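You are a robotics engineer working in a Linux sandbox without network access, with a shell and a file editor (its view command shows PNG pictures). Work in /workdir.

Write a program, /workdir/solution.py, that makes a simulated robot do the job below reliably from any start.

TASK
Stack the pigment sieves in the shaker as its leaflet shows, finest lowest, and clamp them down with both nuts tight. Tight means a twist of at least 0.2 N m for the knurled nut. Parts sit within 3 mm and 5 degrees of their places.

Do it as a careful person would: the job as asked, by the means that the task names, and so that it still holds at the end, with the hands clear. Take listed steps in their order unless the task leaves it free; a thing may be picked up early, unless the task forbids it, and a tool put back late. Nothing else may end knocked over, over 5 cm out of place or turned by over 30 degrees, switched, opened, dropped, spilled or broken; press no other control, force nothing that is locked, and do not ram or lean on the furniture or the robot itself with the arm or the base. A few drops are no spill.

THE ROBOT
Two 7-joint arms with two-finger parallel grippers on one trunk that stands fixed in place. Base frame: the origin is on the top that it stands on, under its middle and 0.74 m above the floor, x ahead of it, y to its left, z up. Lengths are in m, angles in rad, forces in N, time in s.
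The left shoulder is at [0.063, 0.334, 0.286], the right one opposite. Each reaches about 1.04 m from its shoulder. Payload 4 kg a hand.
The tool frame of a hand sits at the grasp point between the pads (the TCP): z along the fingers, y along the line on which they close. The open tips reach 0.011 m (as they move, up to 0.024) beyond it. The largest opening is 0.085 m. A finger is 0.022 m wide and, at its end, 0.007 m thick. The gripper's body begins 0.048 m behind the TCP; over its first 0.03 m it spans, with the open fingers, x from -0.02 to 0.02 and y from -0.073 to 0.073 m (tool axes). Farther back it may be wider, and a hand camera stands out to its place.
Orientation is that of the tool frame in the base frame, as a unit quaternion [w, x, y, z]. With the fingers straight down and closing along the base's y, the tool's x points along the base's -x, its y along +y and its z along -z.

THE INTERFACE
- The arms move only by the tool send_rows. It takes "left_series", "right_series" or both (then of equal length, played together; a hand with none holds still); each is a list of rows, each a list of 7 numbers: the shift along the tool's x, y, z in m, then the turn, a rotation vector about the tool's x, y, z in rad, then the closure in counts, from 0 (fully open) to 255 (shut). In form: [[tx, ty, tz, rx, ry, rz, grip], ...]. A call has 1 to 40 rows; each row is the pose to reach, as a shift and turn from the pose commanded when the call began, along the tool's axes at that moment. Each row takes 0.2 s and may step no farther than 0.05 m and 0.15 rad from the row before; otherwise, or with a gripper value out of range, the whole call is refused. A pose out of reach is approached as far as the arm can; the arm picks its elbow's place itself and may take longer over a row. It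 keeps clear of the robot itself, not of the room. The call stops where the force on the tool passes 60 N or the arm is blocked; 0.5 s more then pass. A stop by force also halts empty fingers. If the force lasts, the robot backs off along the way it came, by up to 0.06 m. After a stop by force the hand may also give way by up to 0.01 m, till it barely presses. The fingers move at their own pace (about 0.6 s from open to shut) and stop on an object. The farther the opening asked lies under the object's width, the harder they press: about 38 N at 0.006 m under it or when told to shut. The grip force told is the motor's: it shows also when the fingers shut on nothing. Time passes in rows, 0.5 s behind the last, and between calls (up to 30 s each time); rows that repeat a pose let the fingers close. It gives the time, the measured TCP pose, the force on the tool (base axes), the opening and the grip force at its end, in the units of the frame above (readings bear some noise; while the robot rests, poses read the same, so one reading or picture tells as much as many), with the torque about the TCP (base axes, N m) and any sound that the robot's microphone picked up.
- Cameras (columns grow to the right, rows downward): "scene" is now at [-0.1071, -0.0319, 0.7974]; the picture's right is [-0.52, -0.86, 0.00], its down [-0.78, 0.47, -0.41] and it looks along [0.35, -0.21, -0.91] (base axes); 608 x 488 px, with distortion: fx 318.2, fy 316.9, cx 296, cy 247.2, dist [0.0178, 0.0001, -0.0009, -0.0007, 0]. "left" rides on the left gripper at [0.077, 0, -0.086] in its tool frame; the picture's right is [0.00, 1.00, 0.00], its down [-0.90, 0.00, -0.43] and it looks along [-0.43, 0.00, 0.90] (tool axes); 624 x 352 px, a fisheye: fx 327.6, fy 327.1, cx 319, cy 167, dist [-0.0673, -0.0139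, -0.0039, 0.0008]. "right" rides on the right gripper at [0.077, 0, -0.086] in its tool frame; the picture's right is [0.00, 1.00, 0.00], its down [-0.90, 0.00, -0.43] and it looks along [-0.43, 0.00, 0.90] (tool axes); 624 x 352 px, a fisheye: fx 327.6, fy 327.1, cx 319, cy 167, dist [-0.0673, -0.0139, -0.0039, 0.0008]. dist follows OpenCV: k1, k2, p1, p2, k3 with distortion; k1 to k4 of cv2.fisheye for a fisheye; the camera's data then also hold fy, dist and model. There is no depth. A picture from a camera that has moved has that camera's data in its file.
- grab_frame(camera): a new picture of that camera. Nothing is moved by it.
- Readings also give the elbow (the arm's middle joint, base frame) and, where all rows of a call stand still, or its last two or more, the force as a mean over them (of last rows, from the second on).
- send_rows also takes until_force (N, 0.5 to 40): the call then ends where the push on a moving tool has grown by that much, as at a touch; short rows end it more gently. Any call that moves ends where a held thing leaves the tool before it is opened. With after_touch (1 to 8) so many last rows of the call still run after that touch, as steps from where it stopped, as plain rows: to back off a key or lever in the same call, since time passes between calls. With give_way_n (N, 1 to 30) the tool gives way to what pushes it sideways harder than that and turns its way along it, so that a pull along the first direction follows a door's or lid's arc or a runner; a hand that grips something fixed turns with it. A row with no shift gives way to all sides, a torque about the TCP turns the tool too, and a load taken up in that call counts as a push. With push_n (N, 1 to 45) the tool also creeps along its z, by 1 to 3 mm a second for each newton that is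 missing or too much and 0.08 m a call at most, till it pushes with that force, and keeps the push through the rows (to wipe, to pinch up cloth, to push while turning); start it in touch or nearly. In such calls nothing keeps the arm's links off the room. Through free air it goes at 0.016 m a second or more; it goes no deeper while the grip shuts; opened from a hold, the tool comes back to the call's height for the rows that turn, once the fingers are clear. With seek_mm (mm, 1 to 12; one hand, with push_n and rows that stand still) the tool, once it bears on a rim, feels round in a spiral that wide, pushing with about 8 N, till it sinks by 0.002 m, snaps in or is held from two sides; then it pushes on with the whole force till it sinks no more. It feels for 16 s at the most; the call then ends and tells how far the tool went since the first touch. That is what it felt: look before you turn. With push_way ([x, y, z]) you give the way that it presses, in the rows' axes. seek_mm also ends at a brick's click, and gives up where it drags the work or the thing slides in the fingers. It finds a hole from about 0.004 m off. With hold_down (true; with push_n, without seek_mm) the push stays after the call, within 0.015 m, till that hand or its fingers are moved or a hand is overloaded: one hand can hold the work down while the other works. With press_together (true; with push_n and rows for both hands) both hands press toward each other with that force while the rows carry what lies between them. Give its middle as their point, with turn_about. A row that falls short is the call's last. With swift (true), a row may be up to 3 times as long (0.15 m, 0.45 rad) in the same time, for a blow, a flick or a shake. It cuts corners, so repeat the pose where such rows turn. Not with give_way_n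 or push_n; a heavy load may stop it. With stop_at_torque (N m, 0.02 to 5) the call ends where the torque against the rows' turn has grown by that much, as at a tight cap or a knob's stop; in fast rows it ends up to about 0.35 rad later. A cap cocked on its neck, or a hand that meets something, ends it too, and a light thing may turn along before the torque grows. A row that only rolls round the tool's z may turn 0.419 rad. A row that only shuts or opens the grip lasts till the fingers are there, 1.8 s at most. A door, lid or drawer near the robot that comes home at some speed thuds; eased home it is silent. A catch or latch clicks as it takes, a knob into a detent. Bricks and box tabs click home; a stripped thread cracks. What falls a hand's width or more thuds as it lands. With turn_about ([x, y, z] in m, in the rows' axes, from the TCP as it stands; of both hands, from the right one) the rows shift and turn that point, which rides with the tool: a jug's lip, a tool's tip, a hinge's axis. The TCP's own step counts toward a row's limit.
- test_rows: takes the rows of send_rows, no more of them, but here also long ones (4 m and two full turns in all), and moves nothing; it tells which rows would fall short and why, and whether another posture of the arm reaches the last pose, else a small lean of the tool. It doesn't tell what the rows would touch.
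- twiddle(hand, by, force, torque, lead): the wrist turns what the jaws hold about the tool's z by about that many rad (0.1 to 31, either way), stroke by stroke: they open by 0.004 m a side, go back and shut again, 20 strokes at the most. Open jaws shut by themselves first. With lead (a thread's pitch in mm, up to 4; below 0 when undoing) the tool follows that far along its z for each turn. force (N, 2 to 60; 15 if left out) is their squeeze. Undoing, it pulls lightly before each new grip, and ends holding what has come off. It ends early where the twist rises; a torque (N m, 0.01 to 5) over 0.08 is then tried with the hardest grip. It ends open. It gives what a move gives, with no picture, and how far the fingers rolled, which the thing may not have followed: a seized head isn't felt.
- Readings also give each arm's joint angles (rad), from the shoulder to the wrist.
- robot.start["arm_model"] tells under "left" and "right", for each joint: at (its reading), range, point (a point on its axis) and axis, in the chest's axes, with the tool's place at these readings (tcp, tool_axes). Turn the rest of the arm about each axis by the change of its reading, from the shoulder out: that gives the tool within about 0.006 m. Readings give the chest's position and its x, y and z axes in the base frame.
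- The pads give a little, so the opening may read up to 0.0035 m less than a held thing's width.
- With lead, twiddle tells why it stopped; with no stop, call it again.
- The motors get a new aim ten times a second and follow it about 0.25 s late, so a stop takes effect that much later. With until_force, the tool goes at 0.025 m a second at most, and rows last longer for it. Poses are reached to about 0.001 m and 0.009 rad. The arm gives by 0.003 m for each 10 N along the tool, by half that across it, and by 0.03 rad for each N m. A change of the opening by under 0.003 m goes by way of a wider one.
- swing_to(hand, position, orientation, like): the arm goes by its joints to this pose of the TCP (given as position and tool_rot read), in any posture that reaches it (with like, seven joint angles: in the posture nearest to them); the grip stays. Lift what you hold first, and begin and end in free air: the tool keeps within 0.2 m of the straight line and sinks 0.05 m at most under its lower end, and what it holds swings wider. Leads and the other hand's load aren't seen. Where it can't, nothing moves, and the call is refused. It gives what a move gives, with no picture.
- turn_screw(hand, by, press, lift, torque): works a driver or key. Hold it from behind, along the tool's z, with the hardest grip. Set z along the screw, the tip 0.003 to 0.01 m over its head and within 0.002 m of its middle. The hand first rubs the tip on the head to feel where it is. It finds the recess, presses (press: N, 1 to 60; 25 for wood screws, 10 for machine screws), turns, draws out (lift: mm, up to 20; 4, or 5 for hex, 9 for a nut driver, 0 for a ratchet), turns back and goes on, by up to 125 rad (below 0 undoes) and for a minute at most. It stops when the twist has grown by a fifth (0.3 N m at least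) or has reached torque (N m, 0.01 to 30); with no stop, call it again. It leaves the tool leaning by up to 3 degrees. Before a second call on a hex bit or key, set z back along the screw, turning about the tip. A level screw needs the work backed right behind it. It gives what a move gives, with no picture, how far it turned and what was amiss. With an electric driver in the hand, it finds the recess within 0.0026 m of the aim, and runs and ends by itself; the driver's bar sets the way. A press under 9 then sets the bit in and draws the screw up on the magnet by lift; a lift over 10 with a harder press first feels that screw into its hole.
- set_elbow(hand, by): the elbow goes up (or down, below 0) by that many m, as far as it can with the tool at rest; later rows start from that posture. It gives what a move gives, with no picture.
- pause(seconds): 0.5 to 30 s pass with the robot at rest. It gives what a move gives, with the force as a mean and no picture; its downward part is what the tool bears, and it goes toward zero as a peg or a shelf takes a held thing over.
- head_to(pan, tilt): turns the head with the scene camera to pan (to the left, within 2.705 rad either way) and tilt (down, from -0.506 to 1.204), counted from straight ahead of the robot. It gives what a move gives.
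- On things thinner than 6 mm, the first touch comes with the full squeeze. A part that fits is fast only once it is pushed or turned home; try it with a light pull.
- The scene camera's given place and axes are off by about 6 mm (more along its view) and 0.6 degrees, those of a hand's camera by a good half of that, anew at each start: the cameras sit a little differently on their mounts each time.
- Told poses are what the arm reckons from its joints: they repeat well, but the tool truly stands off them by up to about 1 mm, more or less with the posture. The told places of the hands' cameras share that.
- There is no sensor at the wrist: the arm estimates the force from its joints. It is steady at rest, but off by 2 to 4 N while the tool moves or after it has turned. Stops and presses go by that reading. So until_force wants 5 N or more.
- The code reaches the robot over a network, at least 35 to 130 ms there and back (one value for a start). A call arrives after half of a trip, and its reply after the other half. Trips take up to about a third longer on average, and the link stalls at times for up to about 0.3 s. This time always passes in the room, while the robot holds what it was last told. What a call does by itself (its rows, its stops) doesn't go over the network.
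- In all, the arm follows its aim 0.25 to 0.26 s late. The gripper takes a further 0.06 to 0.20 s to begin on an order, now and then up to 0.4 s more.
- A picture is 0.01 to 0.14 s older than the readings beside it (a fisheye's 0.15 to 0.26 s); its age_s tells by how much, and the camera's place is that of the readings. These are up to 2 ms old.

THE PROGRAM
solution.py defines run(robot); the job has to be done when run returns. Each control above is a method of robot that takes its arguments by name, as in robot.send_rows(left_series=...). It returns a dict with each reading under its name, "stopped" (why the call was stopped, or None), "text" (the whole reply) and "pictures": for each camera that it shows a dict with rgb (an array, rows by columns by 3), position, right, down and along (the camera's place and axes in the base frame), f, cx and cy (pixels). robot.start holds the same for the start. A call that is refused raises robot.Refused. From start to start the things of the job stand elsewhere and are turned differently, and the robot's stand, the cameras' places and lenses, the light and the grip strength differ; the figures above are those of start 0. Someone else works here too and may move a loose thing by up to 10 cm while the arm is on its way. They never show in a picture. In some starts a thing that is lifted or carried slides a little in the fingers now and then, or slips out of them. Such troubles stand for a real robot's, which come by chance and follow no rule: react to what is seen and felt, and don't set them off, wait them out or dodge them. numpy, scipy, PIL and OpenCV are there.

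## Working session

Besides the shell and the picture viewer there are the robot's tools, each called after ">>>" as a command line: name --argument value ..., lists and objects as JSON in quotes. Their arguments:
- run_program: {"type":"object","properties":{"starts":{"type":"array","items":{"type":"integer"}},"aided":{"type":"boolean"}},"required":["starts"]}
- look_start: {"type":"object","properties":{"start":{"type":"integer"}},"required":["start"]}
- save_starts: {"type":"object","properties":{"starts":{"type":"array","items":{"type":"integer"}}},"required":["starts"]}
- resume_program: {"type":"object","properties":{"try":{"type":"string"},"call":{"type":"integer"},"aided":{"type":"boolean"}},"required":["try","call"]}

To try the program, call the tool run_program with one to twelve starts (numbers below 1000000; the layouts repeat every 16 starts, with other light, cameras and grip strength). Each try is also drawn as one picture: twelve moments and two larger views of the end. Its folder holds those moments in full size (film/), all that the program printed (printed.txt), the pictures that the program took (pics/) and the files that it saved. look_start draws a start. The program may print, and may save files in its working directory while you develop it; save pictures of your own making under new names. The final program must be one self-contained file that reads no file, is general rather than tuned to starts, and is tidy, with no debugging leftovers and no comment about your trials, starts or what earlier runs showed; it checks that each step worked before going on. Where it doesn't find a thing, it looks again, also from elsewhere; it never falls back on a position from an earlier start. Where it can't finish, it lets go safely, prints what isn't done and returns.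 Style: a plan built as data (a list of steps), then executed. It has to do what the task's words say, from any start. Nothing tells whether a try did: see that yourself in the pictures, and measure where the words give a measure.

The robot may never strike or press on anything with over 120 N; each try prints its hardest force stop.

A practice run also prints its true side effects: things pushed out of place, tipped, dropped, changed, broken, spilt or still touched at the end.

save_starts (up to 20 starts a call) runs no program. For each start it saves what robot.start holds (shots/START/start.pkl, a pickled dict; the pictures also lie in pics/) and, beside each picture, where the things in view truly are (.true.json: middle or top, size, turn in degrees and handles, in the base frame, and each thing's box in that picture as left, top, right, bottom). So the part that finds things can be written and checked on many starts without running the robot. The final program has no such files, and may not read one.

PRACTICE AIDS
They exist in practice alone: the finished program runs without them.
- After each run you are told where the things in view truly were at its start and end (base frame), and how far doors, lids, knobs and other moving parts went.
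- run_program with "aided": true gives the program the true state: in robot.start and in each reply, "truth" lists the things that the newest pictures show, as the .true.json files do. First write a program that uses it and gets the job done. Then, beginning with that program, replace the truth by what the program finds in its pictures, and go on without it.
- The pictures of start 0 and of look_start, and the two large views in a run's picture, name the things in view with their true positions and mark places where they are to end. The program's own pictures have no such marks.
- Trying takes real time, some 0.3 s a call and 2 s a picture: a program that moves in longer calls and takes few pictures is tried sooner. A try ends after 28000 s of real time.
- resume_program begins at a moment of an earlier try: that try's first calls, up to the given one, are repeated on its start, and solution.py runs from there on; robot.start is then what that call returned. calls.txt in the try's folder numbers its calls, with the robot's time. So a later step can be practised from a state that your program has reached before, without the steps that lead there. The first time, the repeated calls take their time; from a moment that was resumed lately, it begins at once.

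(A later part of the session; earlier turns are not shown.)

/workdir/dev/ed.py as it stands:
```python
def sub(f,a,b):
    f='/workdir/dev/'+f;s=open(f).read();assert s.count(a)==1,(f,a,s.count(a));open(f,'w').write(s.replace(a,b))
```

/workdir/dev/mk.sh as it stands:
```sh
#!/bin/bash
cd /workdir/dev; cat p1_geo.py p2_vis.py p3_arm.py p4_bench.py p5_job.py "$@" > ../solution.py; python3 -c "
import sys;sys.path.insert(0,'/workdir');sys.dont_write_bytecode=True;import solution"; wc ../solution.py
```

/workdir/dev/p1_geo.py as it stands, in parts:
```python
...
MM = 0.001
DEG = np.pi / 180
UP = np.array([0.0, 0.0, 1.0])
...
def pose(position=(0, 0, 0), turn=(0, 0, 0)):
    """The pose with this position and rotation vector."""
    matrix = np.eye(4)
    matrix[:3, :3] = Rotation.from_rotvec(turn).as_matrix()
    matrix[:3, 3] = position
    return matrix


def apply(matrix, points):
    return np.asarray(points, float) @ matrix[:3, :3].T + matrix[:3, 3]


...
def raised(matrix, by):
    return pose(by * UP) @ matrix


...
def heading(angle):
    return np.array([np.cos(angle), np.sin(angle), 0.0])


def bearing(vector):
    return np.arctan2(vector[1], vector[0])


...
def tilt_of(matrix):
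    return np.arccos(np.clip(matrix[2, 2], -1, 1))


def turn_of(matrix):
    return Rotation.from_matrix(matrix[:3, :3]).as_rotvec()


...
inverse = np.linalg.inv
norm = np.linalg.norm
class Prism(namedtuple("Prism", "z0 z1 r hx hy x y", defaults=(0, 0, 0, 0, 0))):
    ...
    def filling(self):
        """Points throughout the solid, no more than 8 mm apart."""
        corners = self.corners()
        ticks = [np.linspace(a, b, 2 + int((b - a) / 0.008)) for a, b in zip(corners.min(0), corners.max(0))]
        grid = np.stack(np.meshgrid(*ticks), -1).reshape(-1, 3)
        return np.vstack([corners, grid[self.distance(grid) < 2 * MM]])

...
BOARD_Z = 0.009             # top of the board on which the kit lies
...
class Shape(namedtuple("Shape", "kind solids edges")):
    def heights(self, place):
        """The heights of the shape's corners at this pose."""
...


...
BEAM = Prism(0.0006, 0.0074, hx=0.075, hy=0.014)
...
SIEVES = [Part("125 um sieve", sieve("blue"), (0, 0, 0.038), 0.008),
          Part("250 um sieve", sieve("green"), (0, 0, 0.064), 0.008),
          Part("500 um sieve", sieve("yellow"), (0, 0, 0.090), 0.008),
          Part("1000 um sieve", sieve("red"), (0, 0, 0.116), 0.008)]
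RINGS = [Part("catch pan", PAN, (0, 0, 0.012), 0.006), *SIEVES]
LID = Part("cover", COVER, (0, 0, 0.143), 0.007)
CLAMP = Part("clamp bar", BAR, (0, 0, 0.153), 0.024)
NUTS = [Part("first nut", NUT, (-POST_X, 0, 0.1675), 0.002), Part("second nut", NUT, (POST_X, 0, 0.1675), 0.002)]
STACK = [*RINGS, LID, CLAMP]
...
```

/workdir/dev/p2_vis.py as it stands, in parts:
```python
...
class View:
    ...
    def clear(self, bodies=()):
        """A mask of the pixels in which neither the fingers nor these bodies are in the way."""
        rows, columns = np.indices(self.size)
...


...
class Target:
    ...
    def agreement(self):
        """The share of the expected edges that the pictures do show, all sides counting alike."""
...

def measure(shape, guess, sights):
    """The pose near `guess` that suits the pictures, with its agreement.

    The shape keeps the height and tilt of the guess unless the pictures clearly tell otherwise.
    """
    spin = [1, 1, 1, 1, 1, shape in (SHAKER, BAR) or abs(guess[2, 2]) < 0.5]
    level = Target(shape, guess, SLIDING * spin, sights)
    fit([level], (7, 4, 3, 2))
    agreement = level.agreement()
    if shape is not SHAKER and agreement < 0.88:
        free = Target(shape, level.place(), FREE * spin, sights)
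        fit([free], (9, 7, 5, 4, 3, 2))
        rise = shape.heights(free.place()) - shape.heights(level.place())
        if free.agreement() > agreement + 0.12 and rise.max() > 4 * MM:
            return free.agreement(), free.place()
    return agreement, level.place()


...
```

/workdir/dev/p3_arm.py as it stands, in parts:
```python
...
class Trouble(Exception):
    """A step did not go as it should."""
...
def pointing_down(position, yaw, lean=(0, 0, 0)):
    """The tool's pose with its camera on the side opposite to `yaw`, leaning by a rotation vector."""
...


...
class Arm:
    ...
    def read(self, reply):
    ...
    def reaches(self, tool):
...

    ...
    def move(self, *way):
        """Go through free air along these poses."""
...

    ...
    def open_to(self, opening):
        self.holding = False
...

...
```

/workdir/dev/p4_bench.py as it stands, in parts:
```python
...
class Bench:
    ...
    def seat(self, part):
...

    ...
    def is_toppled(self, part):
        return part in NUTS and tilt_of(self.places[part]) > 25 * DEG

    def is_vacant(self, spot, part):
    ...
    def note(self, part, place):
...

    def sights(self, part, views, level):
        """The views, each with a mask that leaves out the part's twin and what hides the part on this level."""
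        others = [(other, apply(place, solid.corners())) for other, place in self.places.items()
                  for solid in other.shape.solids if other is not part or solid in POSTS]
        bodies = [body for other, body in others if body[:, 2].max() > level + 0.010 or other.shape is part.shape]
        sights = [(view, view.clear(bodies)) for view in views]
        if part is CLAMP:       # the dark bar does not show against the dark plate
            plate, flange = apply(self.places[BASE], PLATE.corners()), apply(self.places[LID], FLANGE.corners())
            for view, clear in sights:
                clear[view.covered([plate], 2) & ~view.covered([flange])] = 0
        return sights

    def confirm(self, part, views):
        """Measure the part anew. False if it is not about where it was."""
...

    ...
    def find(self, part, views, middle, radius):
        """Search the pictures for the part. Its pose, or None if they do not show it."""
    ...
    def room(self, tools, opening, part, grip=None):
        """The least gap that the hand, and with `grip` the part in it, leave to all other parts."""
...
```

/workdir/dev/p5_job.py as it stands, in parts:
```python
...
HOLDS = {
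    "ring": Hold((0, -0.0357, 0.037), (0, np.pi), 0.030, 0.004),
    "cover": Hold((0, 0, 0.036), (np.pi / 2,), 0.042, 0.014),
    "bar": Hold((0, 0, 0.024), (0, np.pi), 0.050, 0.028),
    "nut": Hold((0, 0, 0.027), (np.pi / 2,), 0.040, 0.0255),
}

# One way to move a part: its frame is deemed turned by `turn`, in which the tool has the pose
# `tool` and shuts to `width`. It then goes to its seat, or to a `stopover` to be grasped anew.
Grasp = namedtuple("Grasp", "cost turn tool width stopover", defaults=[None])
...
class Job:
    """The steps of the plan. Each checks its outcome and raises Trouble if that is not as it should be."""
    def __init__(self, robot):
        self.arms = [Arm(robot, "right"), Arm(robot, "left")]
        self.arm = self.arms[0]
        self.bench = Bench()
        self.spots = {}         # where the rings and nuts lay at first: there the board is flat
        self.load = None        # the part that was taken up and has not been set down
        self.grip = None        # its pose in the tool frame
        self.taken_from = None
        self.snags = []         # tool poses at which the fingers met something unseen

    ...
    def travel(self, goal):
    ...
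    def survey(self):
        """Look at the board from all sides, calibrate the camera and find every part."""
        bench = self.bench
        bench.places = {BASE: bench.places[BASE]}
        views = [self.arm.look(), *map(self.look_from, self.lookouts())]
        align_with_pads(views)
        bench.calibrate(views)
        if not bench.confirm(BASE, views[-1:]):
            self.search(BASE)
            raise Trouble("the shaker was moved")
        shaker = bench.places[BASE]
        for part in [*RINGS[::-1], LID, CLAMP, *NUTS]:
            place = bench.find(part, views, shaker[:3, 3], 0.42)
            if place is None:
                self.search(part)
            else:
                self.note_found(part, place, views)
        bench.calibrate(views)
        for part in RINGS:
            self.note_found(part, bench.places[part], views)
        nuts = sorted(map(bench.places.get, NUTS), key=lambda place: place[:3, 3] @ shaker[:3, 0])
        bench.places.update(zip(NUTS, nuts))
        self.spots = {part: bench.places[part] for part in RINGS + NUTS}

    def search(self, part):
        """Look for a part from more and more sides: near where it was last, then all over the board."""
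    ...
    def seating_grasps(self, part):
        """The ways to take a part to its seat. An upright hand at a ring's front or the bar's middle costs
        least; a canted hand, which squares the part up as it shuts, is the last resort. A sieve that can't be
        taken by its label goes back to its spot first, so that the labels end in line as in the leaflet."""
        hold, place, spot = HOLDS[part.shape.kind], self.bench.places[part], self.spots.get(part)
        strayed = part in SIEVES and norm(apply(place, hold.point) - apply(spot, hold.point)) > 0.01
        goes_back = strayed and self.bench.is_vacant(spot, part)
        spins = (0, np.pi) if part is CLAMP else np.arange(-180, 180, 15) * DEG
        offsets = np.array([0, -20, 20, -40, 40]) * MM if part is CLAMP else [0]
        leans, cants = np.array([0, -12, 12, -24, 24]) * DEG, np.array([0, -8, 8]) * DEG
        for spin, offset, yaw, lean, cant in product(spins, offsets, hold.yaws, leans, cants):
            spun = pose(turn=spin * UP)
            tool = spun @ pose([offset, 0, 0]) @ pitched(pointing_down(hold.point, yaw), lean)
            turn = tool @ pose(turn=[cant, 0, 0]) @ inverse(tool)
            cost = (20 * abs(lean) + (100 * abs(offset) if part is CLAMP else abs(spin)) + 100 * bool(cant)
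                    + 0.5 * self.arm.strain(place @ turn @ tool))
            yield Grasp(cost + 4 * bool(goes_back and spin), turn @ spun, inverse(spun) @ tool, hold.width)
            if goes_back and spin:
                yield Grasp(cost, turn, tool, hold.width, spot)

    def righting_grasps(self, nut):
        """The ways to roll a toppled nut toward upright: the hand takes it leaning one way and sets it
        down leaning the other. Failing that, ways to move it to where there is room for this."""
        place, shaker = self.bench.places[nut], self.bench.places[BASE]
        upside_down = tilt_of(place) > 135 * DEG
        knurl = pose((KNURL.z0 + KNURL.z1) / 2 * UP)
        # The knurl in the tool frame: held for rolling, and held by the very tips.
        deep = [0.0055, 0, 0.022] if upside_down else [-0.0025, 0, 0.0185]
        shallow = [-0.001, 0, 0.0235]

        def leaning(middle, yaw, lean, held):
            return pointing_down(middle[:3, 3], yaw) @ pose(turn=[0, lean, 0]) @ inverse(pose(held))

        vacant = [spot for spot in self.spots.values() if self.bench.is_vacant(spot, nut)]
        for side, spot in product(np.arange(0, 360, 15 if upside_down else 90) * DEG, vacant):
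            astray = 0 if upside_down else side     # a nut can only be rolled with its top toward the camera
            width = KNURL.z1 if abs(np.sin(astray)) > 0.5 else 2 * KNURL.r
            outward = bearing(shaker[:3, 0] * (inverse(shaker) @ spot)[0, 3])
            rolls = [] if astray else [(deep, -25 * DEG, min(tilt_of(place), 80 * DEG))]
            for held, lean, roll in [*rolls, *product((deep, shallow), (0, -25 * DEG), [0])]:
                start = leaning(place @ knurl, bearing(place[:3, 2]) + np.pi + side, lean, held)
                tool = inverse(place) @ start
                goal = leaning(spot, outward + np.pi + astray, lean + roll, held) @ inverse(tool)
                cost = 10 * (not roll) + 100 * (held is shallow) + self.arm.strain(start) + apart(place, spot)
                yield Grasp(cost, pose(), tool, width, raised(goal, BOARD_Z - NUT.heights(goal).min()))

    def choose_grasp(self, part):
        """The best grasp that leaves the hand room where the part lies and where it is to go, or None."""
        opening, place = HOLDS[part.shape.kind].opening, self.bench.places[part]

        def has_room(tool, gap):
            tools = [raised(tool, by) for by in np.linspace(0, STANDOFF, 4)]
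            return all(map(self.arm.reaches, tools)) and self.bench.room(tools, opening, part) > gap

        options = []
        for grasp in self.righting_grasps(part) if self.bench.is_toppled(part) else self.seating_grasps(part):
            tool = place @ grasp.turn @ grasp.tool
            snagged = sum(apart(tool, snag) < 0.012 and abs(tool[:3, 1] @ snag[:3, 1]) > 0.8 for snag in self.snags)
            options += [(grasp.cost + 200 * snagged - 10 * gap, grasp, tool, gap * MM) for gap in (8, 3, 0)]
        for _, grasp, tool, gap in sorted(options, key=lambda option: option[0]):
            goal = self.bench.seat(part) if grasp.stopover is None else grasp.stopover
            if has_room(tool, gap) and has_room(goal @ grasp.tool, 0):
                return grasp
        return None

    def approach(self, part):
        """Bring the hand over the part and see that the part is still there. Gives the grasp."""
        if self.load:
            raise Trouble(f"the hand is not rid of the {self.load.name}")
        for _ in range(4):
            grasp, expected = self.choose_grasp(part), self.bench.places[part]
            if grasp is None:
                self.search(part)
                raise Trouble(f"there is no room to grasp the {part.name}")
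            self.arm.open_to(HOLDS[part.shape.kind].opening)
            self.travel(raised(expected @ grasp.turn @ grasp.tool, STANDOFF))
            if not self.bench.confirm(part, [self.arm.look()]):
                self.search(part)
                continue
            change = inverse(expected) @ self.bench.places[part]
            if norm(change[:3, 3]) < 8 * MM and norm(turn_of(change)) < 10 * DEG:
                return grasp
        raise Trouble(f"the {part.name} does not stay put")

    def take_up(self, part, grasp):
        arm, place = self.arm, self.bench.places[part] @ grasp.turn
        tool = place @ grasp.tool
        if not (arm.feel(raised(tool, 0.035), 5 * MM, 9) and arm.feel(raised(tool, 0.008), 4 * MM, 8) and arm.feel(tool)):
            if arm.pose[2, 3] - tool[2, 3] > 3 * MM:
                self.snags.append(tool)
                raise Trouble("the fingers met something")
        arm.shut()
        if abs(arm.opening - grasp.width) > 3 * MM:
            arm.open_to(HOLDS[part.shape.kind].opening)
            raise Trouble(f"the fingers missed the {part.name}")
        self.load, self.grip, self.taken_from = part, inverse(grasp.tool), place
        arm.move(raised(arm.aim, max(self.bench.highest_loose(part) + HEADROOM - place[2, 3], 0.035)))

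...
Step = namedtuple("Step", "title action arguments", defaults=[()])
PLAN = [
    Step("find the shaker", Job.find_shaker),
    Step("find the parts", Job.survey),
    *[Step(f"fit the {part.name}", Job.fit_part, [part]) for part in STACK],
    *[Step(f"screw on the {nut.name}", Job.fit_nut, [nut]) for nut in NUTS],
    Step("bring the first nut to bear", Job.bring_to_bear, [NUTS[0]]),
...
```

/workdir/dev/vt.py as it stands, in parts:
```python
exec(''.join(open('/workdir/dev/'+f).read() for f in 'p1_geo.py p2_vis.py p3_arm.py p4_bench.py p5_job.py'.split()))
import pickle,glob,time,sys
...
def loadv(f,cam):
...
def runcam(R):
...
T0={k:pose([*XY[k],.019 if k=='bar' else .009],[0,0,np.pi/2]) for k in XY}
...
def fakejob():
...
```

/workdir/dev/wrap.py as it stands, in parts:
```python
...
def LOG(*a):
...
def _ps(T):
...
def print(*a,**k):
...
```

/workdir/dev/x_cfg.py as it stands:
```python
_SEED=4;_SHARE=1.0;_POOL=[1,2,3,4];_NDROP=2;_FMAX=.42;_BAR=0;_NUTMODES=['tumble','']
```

```bash
cd /workdir/dev && python3 - <<'E'
from ed import sub
sub('p2_vis.py','''        if free.agreement() > agreement + 0.12 and rise.max() > 4 * MM:
            return free.agreement(), free.place()
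''','''        if free.agreement() > agreement + 0.12 and np.abs(rise).max() > 4 * MM:
            return free.agreement(), settled(shape, free.place())
''')
sub('p2_vis.py','''def measure(shape, guess, sights):''','''def settled(shape, place):
    """A shape that seems all but flat on the board is taken to be flat on it."""
    flat = pose([*place[:2, 3], BOARD_Z], bearing(place[:3, 0]) * UP)
    return flat if np.abs(shape.heights(flat) - shape.heights(place)).max() < 6.5 * MM else place


def measure(shape, guess, sights):''')
sub('p5_job.py','''                self.search(part)
                continue
''','''                self.snags.clear()
                self.search(part)
                continue
''')
sub('p5_job.py','''        self.spots = {}         # where the rings and nuts lay at first: there the board is flat''','''        self.spots = {}         # where the parts lay at first''')
sub('p5_job.py','''{part: bench.places[part] for part in RINGS + NUTS}''','dict(bench.places)')
sub('p5_job.py','''vacant = [spot for spot in self.spots.values() if''','''vacant = [spot for spot in map(self.spots.get, RINGS + NUTS) if''')
sub('p5_job.py','self.spots.get(part)\n','self.spots[part]\n')
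sub('p5_job.py','cost + 4 * bool(goes_back and spin)','cost + 10 * bool(part in SIEVES and spin)')
sub('p5_job.py','''    def choose_grasp(self, part):''','''    def levelling_grasps(self, bar):
        """The ways to take the bar, tipped up on a long edge, with an upright hand back to its rests."""
        place, hold = self.bench.places[bar], HOLDS["bar"]
        turn = pose(turn=[-np.arcsin(place[2, 1]), 0, 0]) @ pose(-BEAM.hy * abs(place[2, 1]) * UP)
        for offset, yaw, spin in product(BAR_OFFSETS, hold.yaws, (0, np.pi)):
            tool, spot = pose([offset, 0, 0]) @ pointing_down(hold.point, yaw), self.spots[bar] @ pose(turn=spin * UP)
            cost = 100 * abs(offset) + norm(turn_of(inverse(place) @ spot))
            yield Grasp(cost, turn, tool, hold.width, spot)

    def choose_grasp(self, part):''')
sub('p5_job.py','''np.array([0, -20, 20, -40, 40]) * MM if part is CLAMP else [0]''','BAR_OFFSETS if part is CLAMP else [0]')
sub('p5_job.py','''0.040, 0.0255),
}
''','''0.040, 0.0255),
}
BAR_OFFSETS = (0, -0.02, 0.02, -0.04, 0.04)     # where along the bar it may be held
''')
sub('p5_job.py','''        options = []
        for grasp in self.righting_grasps(part) if self.bench.is_toppled(part) else self.seating_grasps(part):
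''','''        ways = self.seating_grasps
        if self.bench.is_toppled(part):
            ways = self.levelling_grasps if part is CLAMP else self.righting_grasps
        options = []
        for grasp in ways(part):
''')
sub('p4_bench.py','''        return part in NUTS and tilt_of(self.places[part]) > 25 * DEG
''','''        if part is CLAMP:
            return abs(self.places[part][2, 1]) > np.sin(8 * DEG)
        return part in NUTS and tilt_of(self.places[part]) > 25 * DEG
''')
E
cat > q7.py <<'E'
import sys,re,glob,numpy as np
R=dict(pan=(38,38),sieve=(38,38),cover=(38,38),bar=(75,14),nut=(13,13))
for d in sys.argv[1:]:
    if d.endswith('026_start34'): continue
    for l in open(d+'/log.txt'):
        m=re.match(r'  confirm (.*?) (True|False) (\S+) \(a=(\S+) d=\[.*?\]\) \(a=(\S+) d=\[(.*?)\]\)',l)
        if m and float(m[5])>max(.55,float(m[4])+.11):
            v=[float(x) for x in m[6].split(',')]+[0]*6;r=R[m[1].split()[-1]]
            t=np.hypot(r[0]*np.radians(v[3]),r[1]*np.radians(v[4]))
            if v[2]+t<4 and v[2]-t<-3.3: print(d[-11:],l.strip()[8:150])
E
python3 q7.py ../runs/02[4-8]_*
cat > t37.py <<'E'
exec(open('vt.py').read())
R='../runs/028_start57';cam=runcam(R);j=fakejob();b=j.bench;j.spots=dict(b.places)
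for p in STACK[:-1]: b.places[p]=b.seat(p);b.fitted.add(p)
fs=[f for f in sorted(glob.glob(R+'/*.pkl')) if 251<int(f[-7:-4])<300];print([f[-7:-4] for f in fs])
S=lambda T:(T[:3,3]*1e3,round(bearing(T[:3,0])/DEG),round(tilt_of(T)/DEG))
vs=[loadv(f,cam) for f in fs]
P=b.find(CLAMP,vs[:2],T0['bar'][:3,3],.2);print(S(P));b.note(CLAMP,P);print(b.confirm(CLAMP,vs[2:3]),S(b.places[CLAMP]))
g=j.choose_grasp(CLAMP);print(S(b.places[CLAMP]@g.turn@g.tool),S(g.stopover@g.tool))
print(b.confirm(CLAMP,vs[3:4]),S(b.places[CLAMP]))
print(S(b.find(CLAMP,vs[4:6],T0['bar'][:3,3],.2)))
E
python3 t37.py
```

```text
024_start17 125 um sieve True [322.3,-575.1,12.1]y111.9t2.5 (a=0.82 d=[-0.2,-0.8,0,0,0,0.0]) (a=0.94 d=[-0.5,-0.7,-1.4,-3.3,-0.5,0.0])
024_start20 125 um sieve True [322.7,-575.2,12.2]y111.8t2.8 (a=0.82 d=[0.2,-0.9,0,0,0,0.0]) (a=0.94 d=[-0.5,-1.4,-0.8,-4.9,-0.1,0.0])
025_start23 second nut True [263.1,-408.0,189.4]y90.8t168.6 (a=0.66 d=[-0.2,-1.1,0,0,0,0.0]) (a=0.92 d=[1.2,1.8,-3.6,-14.6,11.3,0.0])
025_start24 second nut False [278.2,-385.4,176.5]y89.6t0.0 (a=0.16 d=[-1.6,-2.6,0,0,0,0.0]) (a=0.97 d=[-6.0,-3.0,-2.4,-0.3,-5.9,0.0])
025_start24 second nut False [277.8,-385.4,176.5]y89.6t0.0 (a=0.15 d=[-1.3,-2.4,0,0,0,0.0]) (a=0.92 d=[-5.9,-3.0,-2.1,0.1,-5.9,0.0])
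025_start26 250 um sieve True [261.0,-190.1,9.0]y77.0t0.0 (a=0.75 d=[0.1,-0.2,0,0,0,0.0]) (a=0.92 d=[-0.4,-0.2,-2.3,2.0,-1.2,0.0])
025_start26 250 um sieve True [271.6,-330.7,73.0]y90.0t0.0 (a=0.64 d=[0.5,-0.3,0,0,0,0.0]) (a=0.80 d=[-0.1,-0.2,-1.7,1.7,-1.8,0.0])
025_start26 1000 um sieve True [336.0,-89.8,9.0]y69.0t0.0 (a=0.78 d=[0.1,0.1,0,0,0,0.0]) (a=0.92 d=[-0,-0.4,-1.7,1.0,-2.2,0.0])
025_start26 1000 um sieve True [270.9,-329.2,125.0]y89.8t0.0 (a=0.72 d=[0.1,1.0,0,0,0,0.0]) (a=0.91 d=[-0.3,-0.8,-2.3,1.4,-1.2,0.0])
025_start30 catch pan True [270.2,-95.4,13.0]y90.5t7.1 (a=0.59 d=[-4.1,0.7,0,0,0,0.0]) (a=1.00 d=[-5.6,-0.1,-4.8,0.8,7.6,0.0])
026_start35 second nut False [361.6,-238.3,30.6]y90.0t178.2 (a=0.16 d=[0.5,-3.4,0,0,0,0.0]) (a=0.80 d=[2.4,-5.9,-3.8,-2.1,9.4,0.0])
026_start37 250 um sieve True [261.0,-189.9,9.0]y76.9t0.0 (a=0.78 d=[0,0.1,0,0,0,0.0]) (a=0.93 d=[0.1,-0.2,-1.7,1.5,-1.9,0.0])
026_start41 250 um sieve False [389.8,-115.1,24.2]y-162.1t33.8 (a=0.21 d=[4.1,3.4,0,0,0,0.0]) (a=0.60 d=[-6.4,3.2,-14.3,-1.2,0.4,0.0])
027_start48 250 um sieve True [260.9,-189.8,9.0]y76.9t0.0 (a=0.75 d=[0.5,0.3,0,0,0,0.0]) (a=0.91 d=[-0.4,-0.4,-2.4,1.7,-1.1,0.0])
028_start56 125 um sieve True [322.5,-574.7,12.1]y111.8t2.3 (a=0.84 d=[0.2,-1.1,0,0,0,0.0]) (a=0.98 d=[-0.5,-0.6,-1.4,-3.2,-0.5,0.0])
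028_start57 clamp bar True [382.8,-330.0,19.0]y89.7t0.0 (a=0.77 d=[-2.4,-2.0,0,0,0,0.2]) (a=0.99 d=[1.0,-0.5,-5.6,-0.6,-19.4,0.1])
028_start57 clamp bar False [382.8,-330.0,19.0]y89.7t0.0 (a=0.25 d=[-0.7,-0.3,0,0,0,0.1]) (a=1.00 d=[-6.6,-0.2,-9.8,0.6,-0,-0.3])
028_start57 clamp bar True [375.6,-328.1,19.0]y89.6t0.0 (a=0.71 d=[-3.1,4.2,0,0,0,-0.0]) (a=1.00 d=[-0.2,-2.5,-9.9,0.2,0,-0.0])
028_start57 clamp bar True [375.5,-327.7,19.0]y89.6t0.0 (a=0.72 d=[-0.1,0.4,0,0,0,-0.0]) (a=1.00 d=[0,-2.7,-9.8,0.2,-0.4,-0.0])
028_start57 clamp bar True [375.3,-327.4,19.0]y89.7t0.0 (a=0.71 d=[-0.1,0.3,0,0,0,0.0]) (a=1.00 d=[0.1,-2.6,-9.3,0.2,-0.7,-0.0])
028_start57 clamp bar True [375.4,-327.3,19.0]y89.7t0.0 (a=0.68 d=[0,0.1,0,0,0,-0.0]) (a=1.00 d=[-0,-2.7,-9.5,0.4,-0.2,-0.0])
028_start57 clamp bar True [375.5,-327.5,19.0]y89.7t0.0 (a=0.70 d=[0.1,-0.2,0,0,0,0.0]) (a=1.00 d=[0,-2.7,-9.4,0.1,-0.3,-0.0])
028_start57 clamp bar True [375.4,-327.5,19.0]y89.7t0.0 (a=0.72 d=[-0.1,0,0,0,0,-0.0]) (a=1.00 d=[-0,-2.6,-9.6,0.1,0.1,-0.0])
['256', '262', '267', '277', '281', '284', '288', '298']
(array([ 384.33, -330.15,   13.8 ]), 90, 21)
True (array([ 383.88, -330.45,   13.8 ]), 90, 21)
(array([ 383.88, -330.47,   32.88]), -90, 180) (array([ 416., -330.,   43.]), -90, 180)
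False (array([ 383.88, -330.45,   13.8 ]), 90, 21)
(array([ 375.92, -330.22,    9.  ]), 90, 0)
```

```bash
cd /workdir/dev && python3 - <<'E'
from ed import sub
sub('p2_vis.py',"and np.abs(rise).max() > 4 * MM:","and (rise.max() > 4 * MM or rise.min() < -6 * MM):")
sub('p5_job.py','''            arm.open_to(HOLDS[part.shape.kind].opening)
            raise Trouble(f"the fingers missed''','''            self.snags.append(tool)
            arm.open_to(HOLDS[part.shape.kind].opening)
            raise Trouble(f"the fingers missed''')
sub('p5_job.py',"# tool poses at which the fingers met something unseen","# tool poses at which a grasp failed")
open('x_move.py','w').write('''
# ---- dev only: leaves parts at random places near their own
import zlib as _z
_RNG=None;_TODO=set()
_run2=run
def run(robot):
    global _RNG
    _RNG=np.random.default_rng(_z.crc32(robot.start['pictures']['scene']['rgb'].tobytes())+_SEED)
    _TODO.update([RINGS[0],LID,CLAMP,NUTS[_RNG.integers(2)],SIEVES[_RNG.integers(4)]])
    _run2(robot)
_carry=Job.carry
def _bad_carry(self,goal):
    part=self.load;arm=self.arm;b=self.bench
    if part not in _TODO: return _carry(self,goal)
    _TODO.discard(part);P0=self.taken_from
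    tip=part is CLAMP and _RNG.random()<_TIP
    while True:
        P=pose(_RNG.uniform(.03,.1)*heading(_RNG.uniform(0,6.28)))@P0@pose(turn=_RNG.uniform(-30,30)*DEG*UP)
        if tip: P=pose([-.031,_RNG.uniform(-.015,.015),0])@P0@pose(turn=_RNG.uniform(-4,4)*DEG*UP)
        pts=np.vstack([apply(P,s.filling()) for s in part.shape.solids]);t=raised(P@inverse(self.grip),.008)
        if (pts[:,:2].min(0)>[.16,-.615]).all() and (pts[:,:2].max(0)<[.45,-.045]).all() and arm.reaches(t) and b.room([t,raised(t,.03),raised(t,.06)],arm.opening+.012,part,self.grip)>.002: break
    LOG('## inject',part.name,_ps(P))
    _carry(self,raised(t,.04));arm.move(t);arm.open_to(arm.opening+.012);arm.move(raised(t,.05));self.travel(raised(P0@inverse(self.grip),.15))
    raise Trouble('injected move')
Job.carry=_bad_carry
PLAN[9:]=[Step(f"fit the {n.name}",Job.fit_part,[n]) for n in NUTS]
''')
open('x_cfg.py','w').write("_SEED=5;_TIP=.4\n")
E
./mk.sh wrap.py x_cfg.py x_move.py
```

```text
 1391  8111 69118 ../solution.py
```

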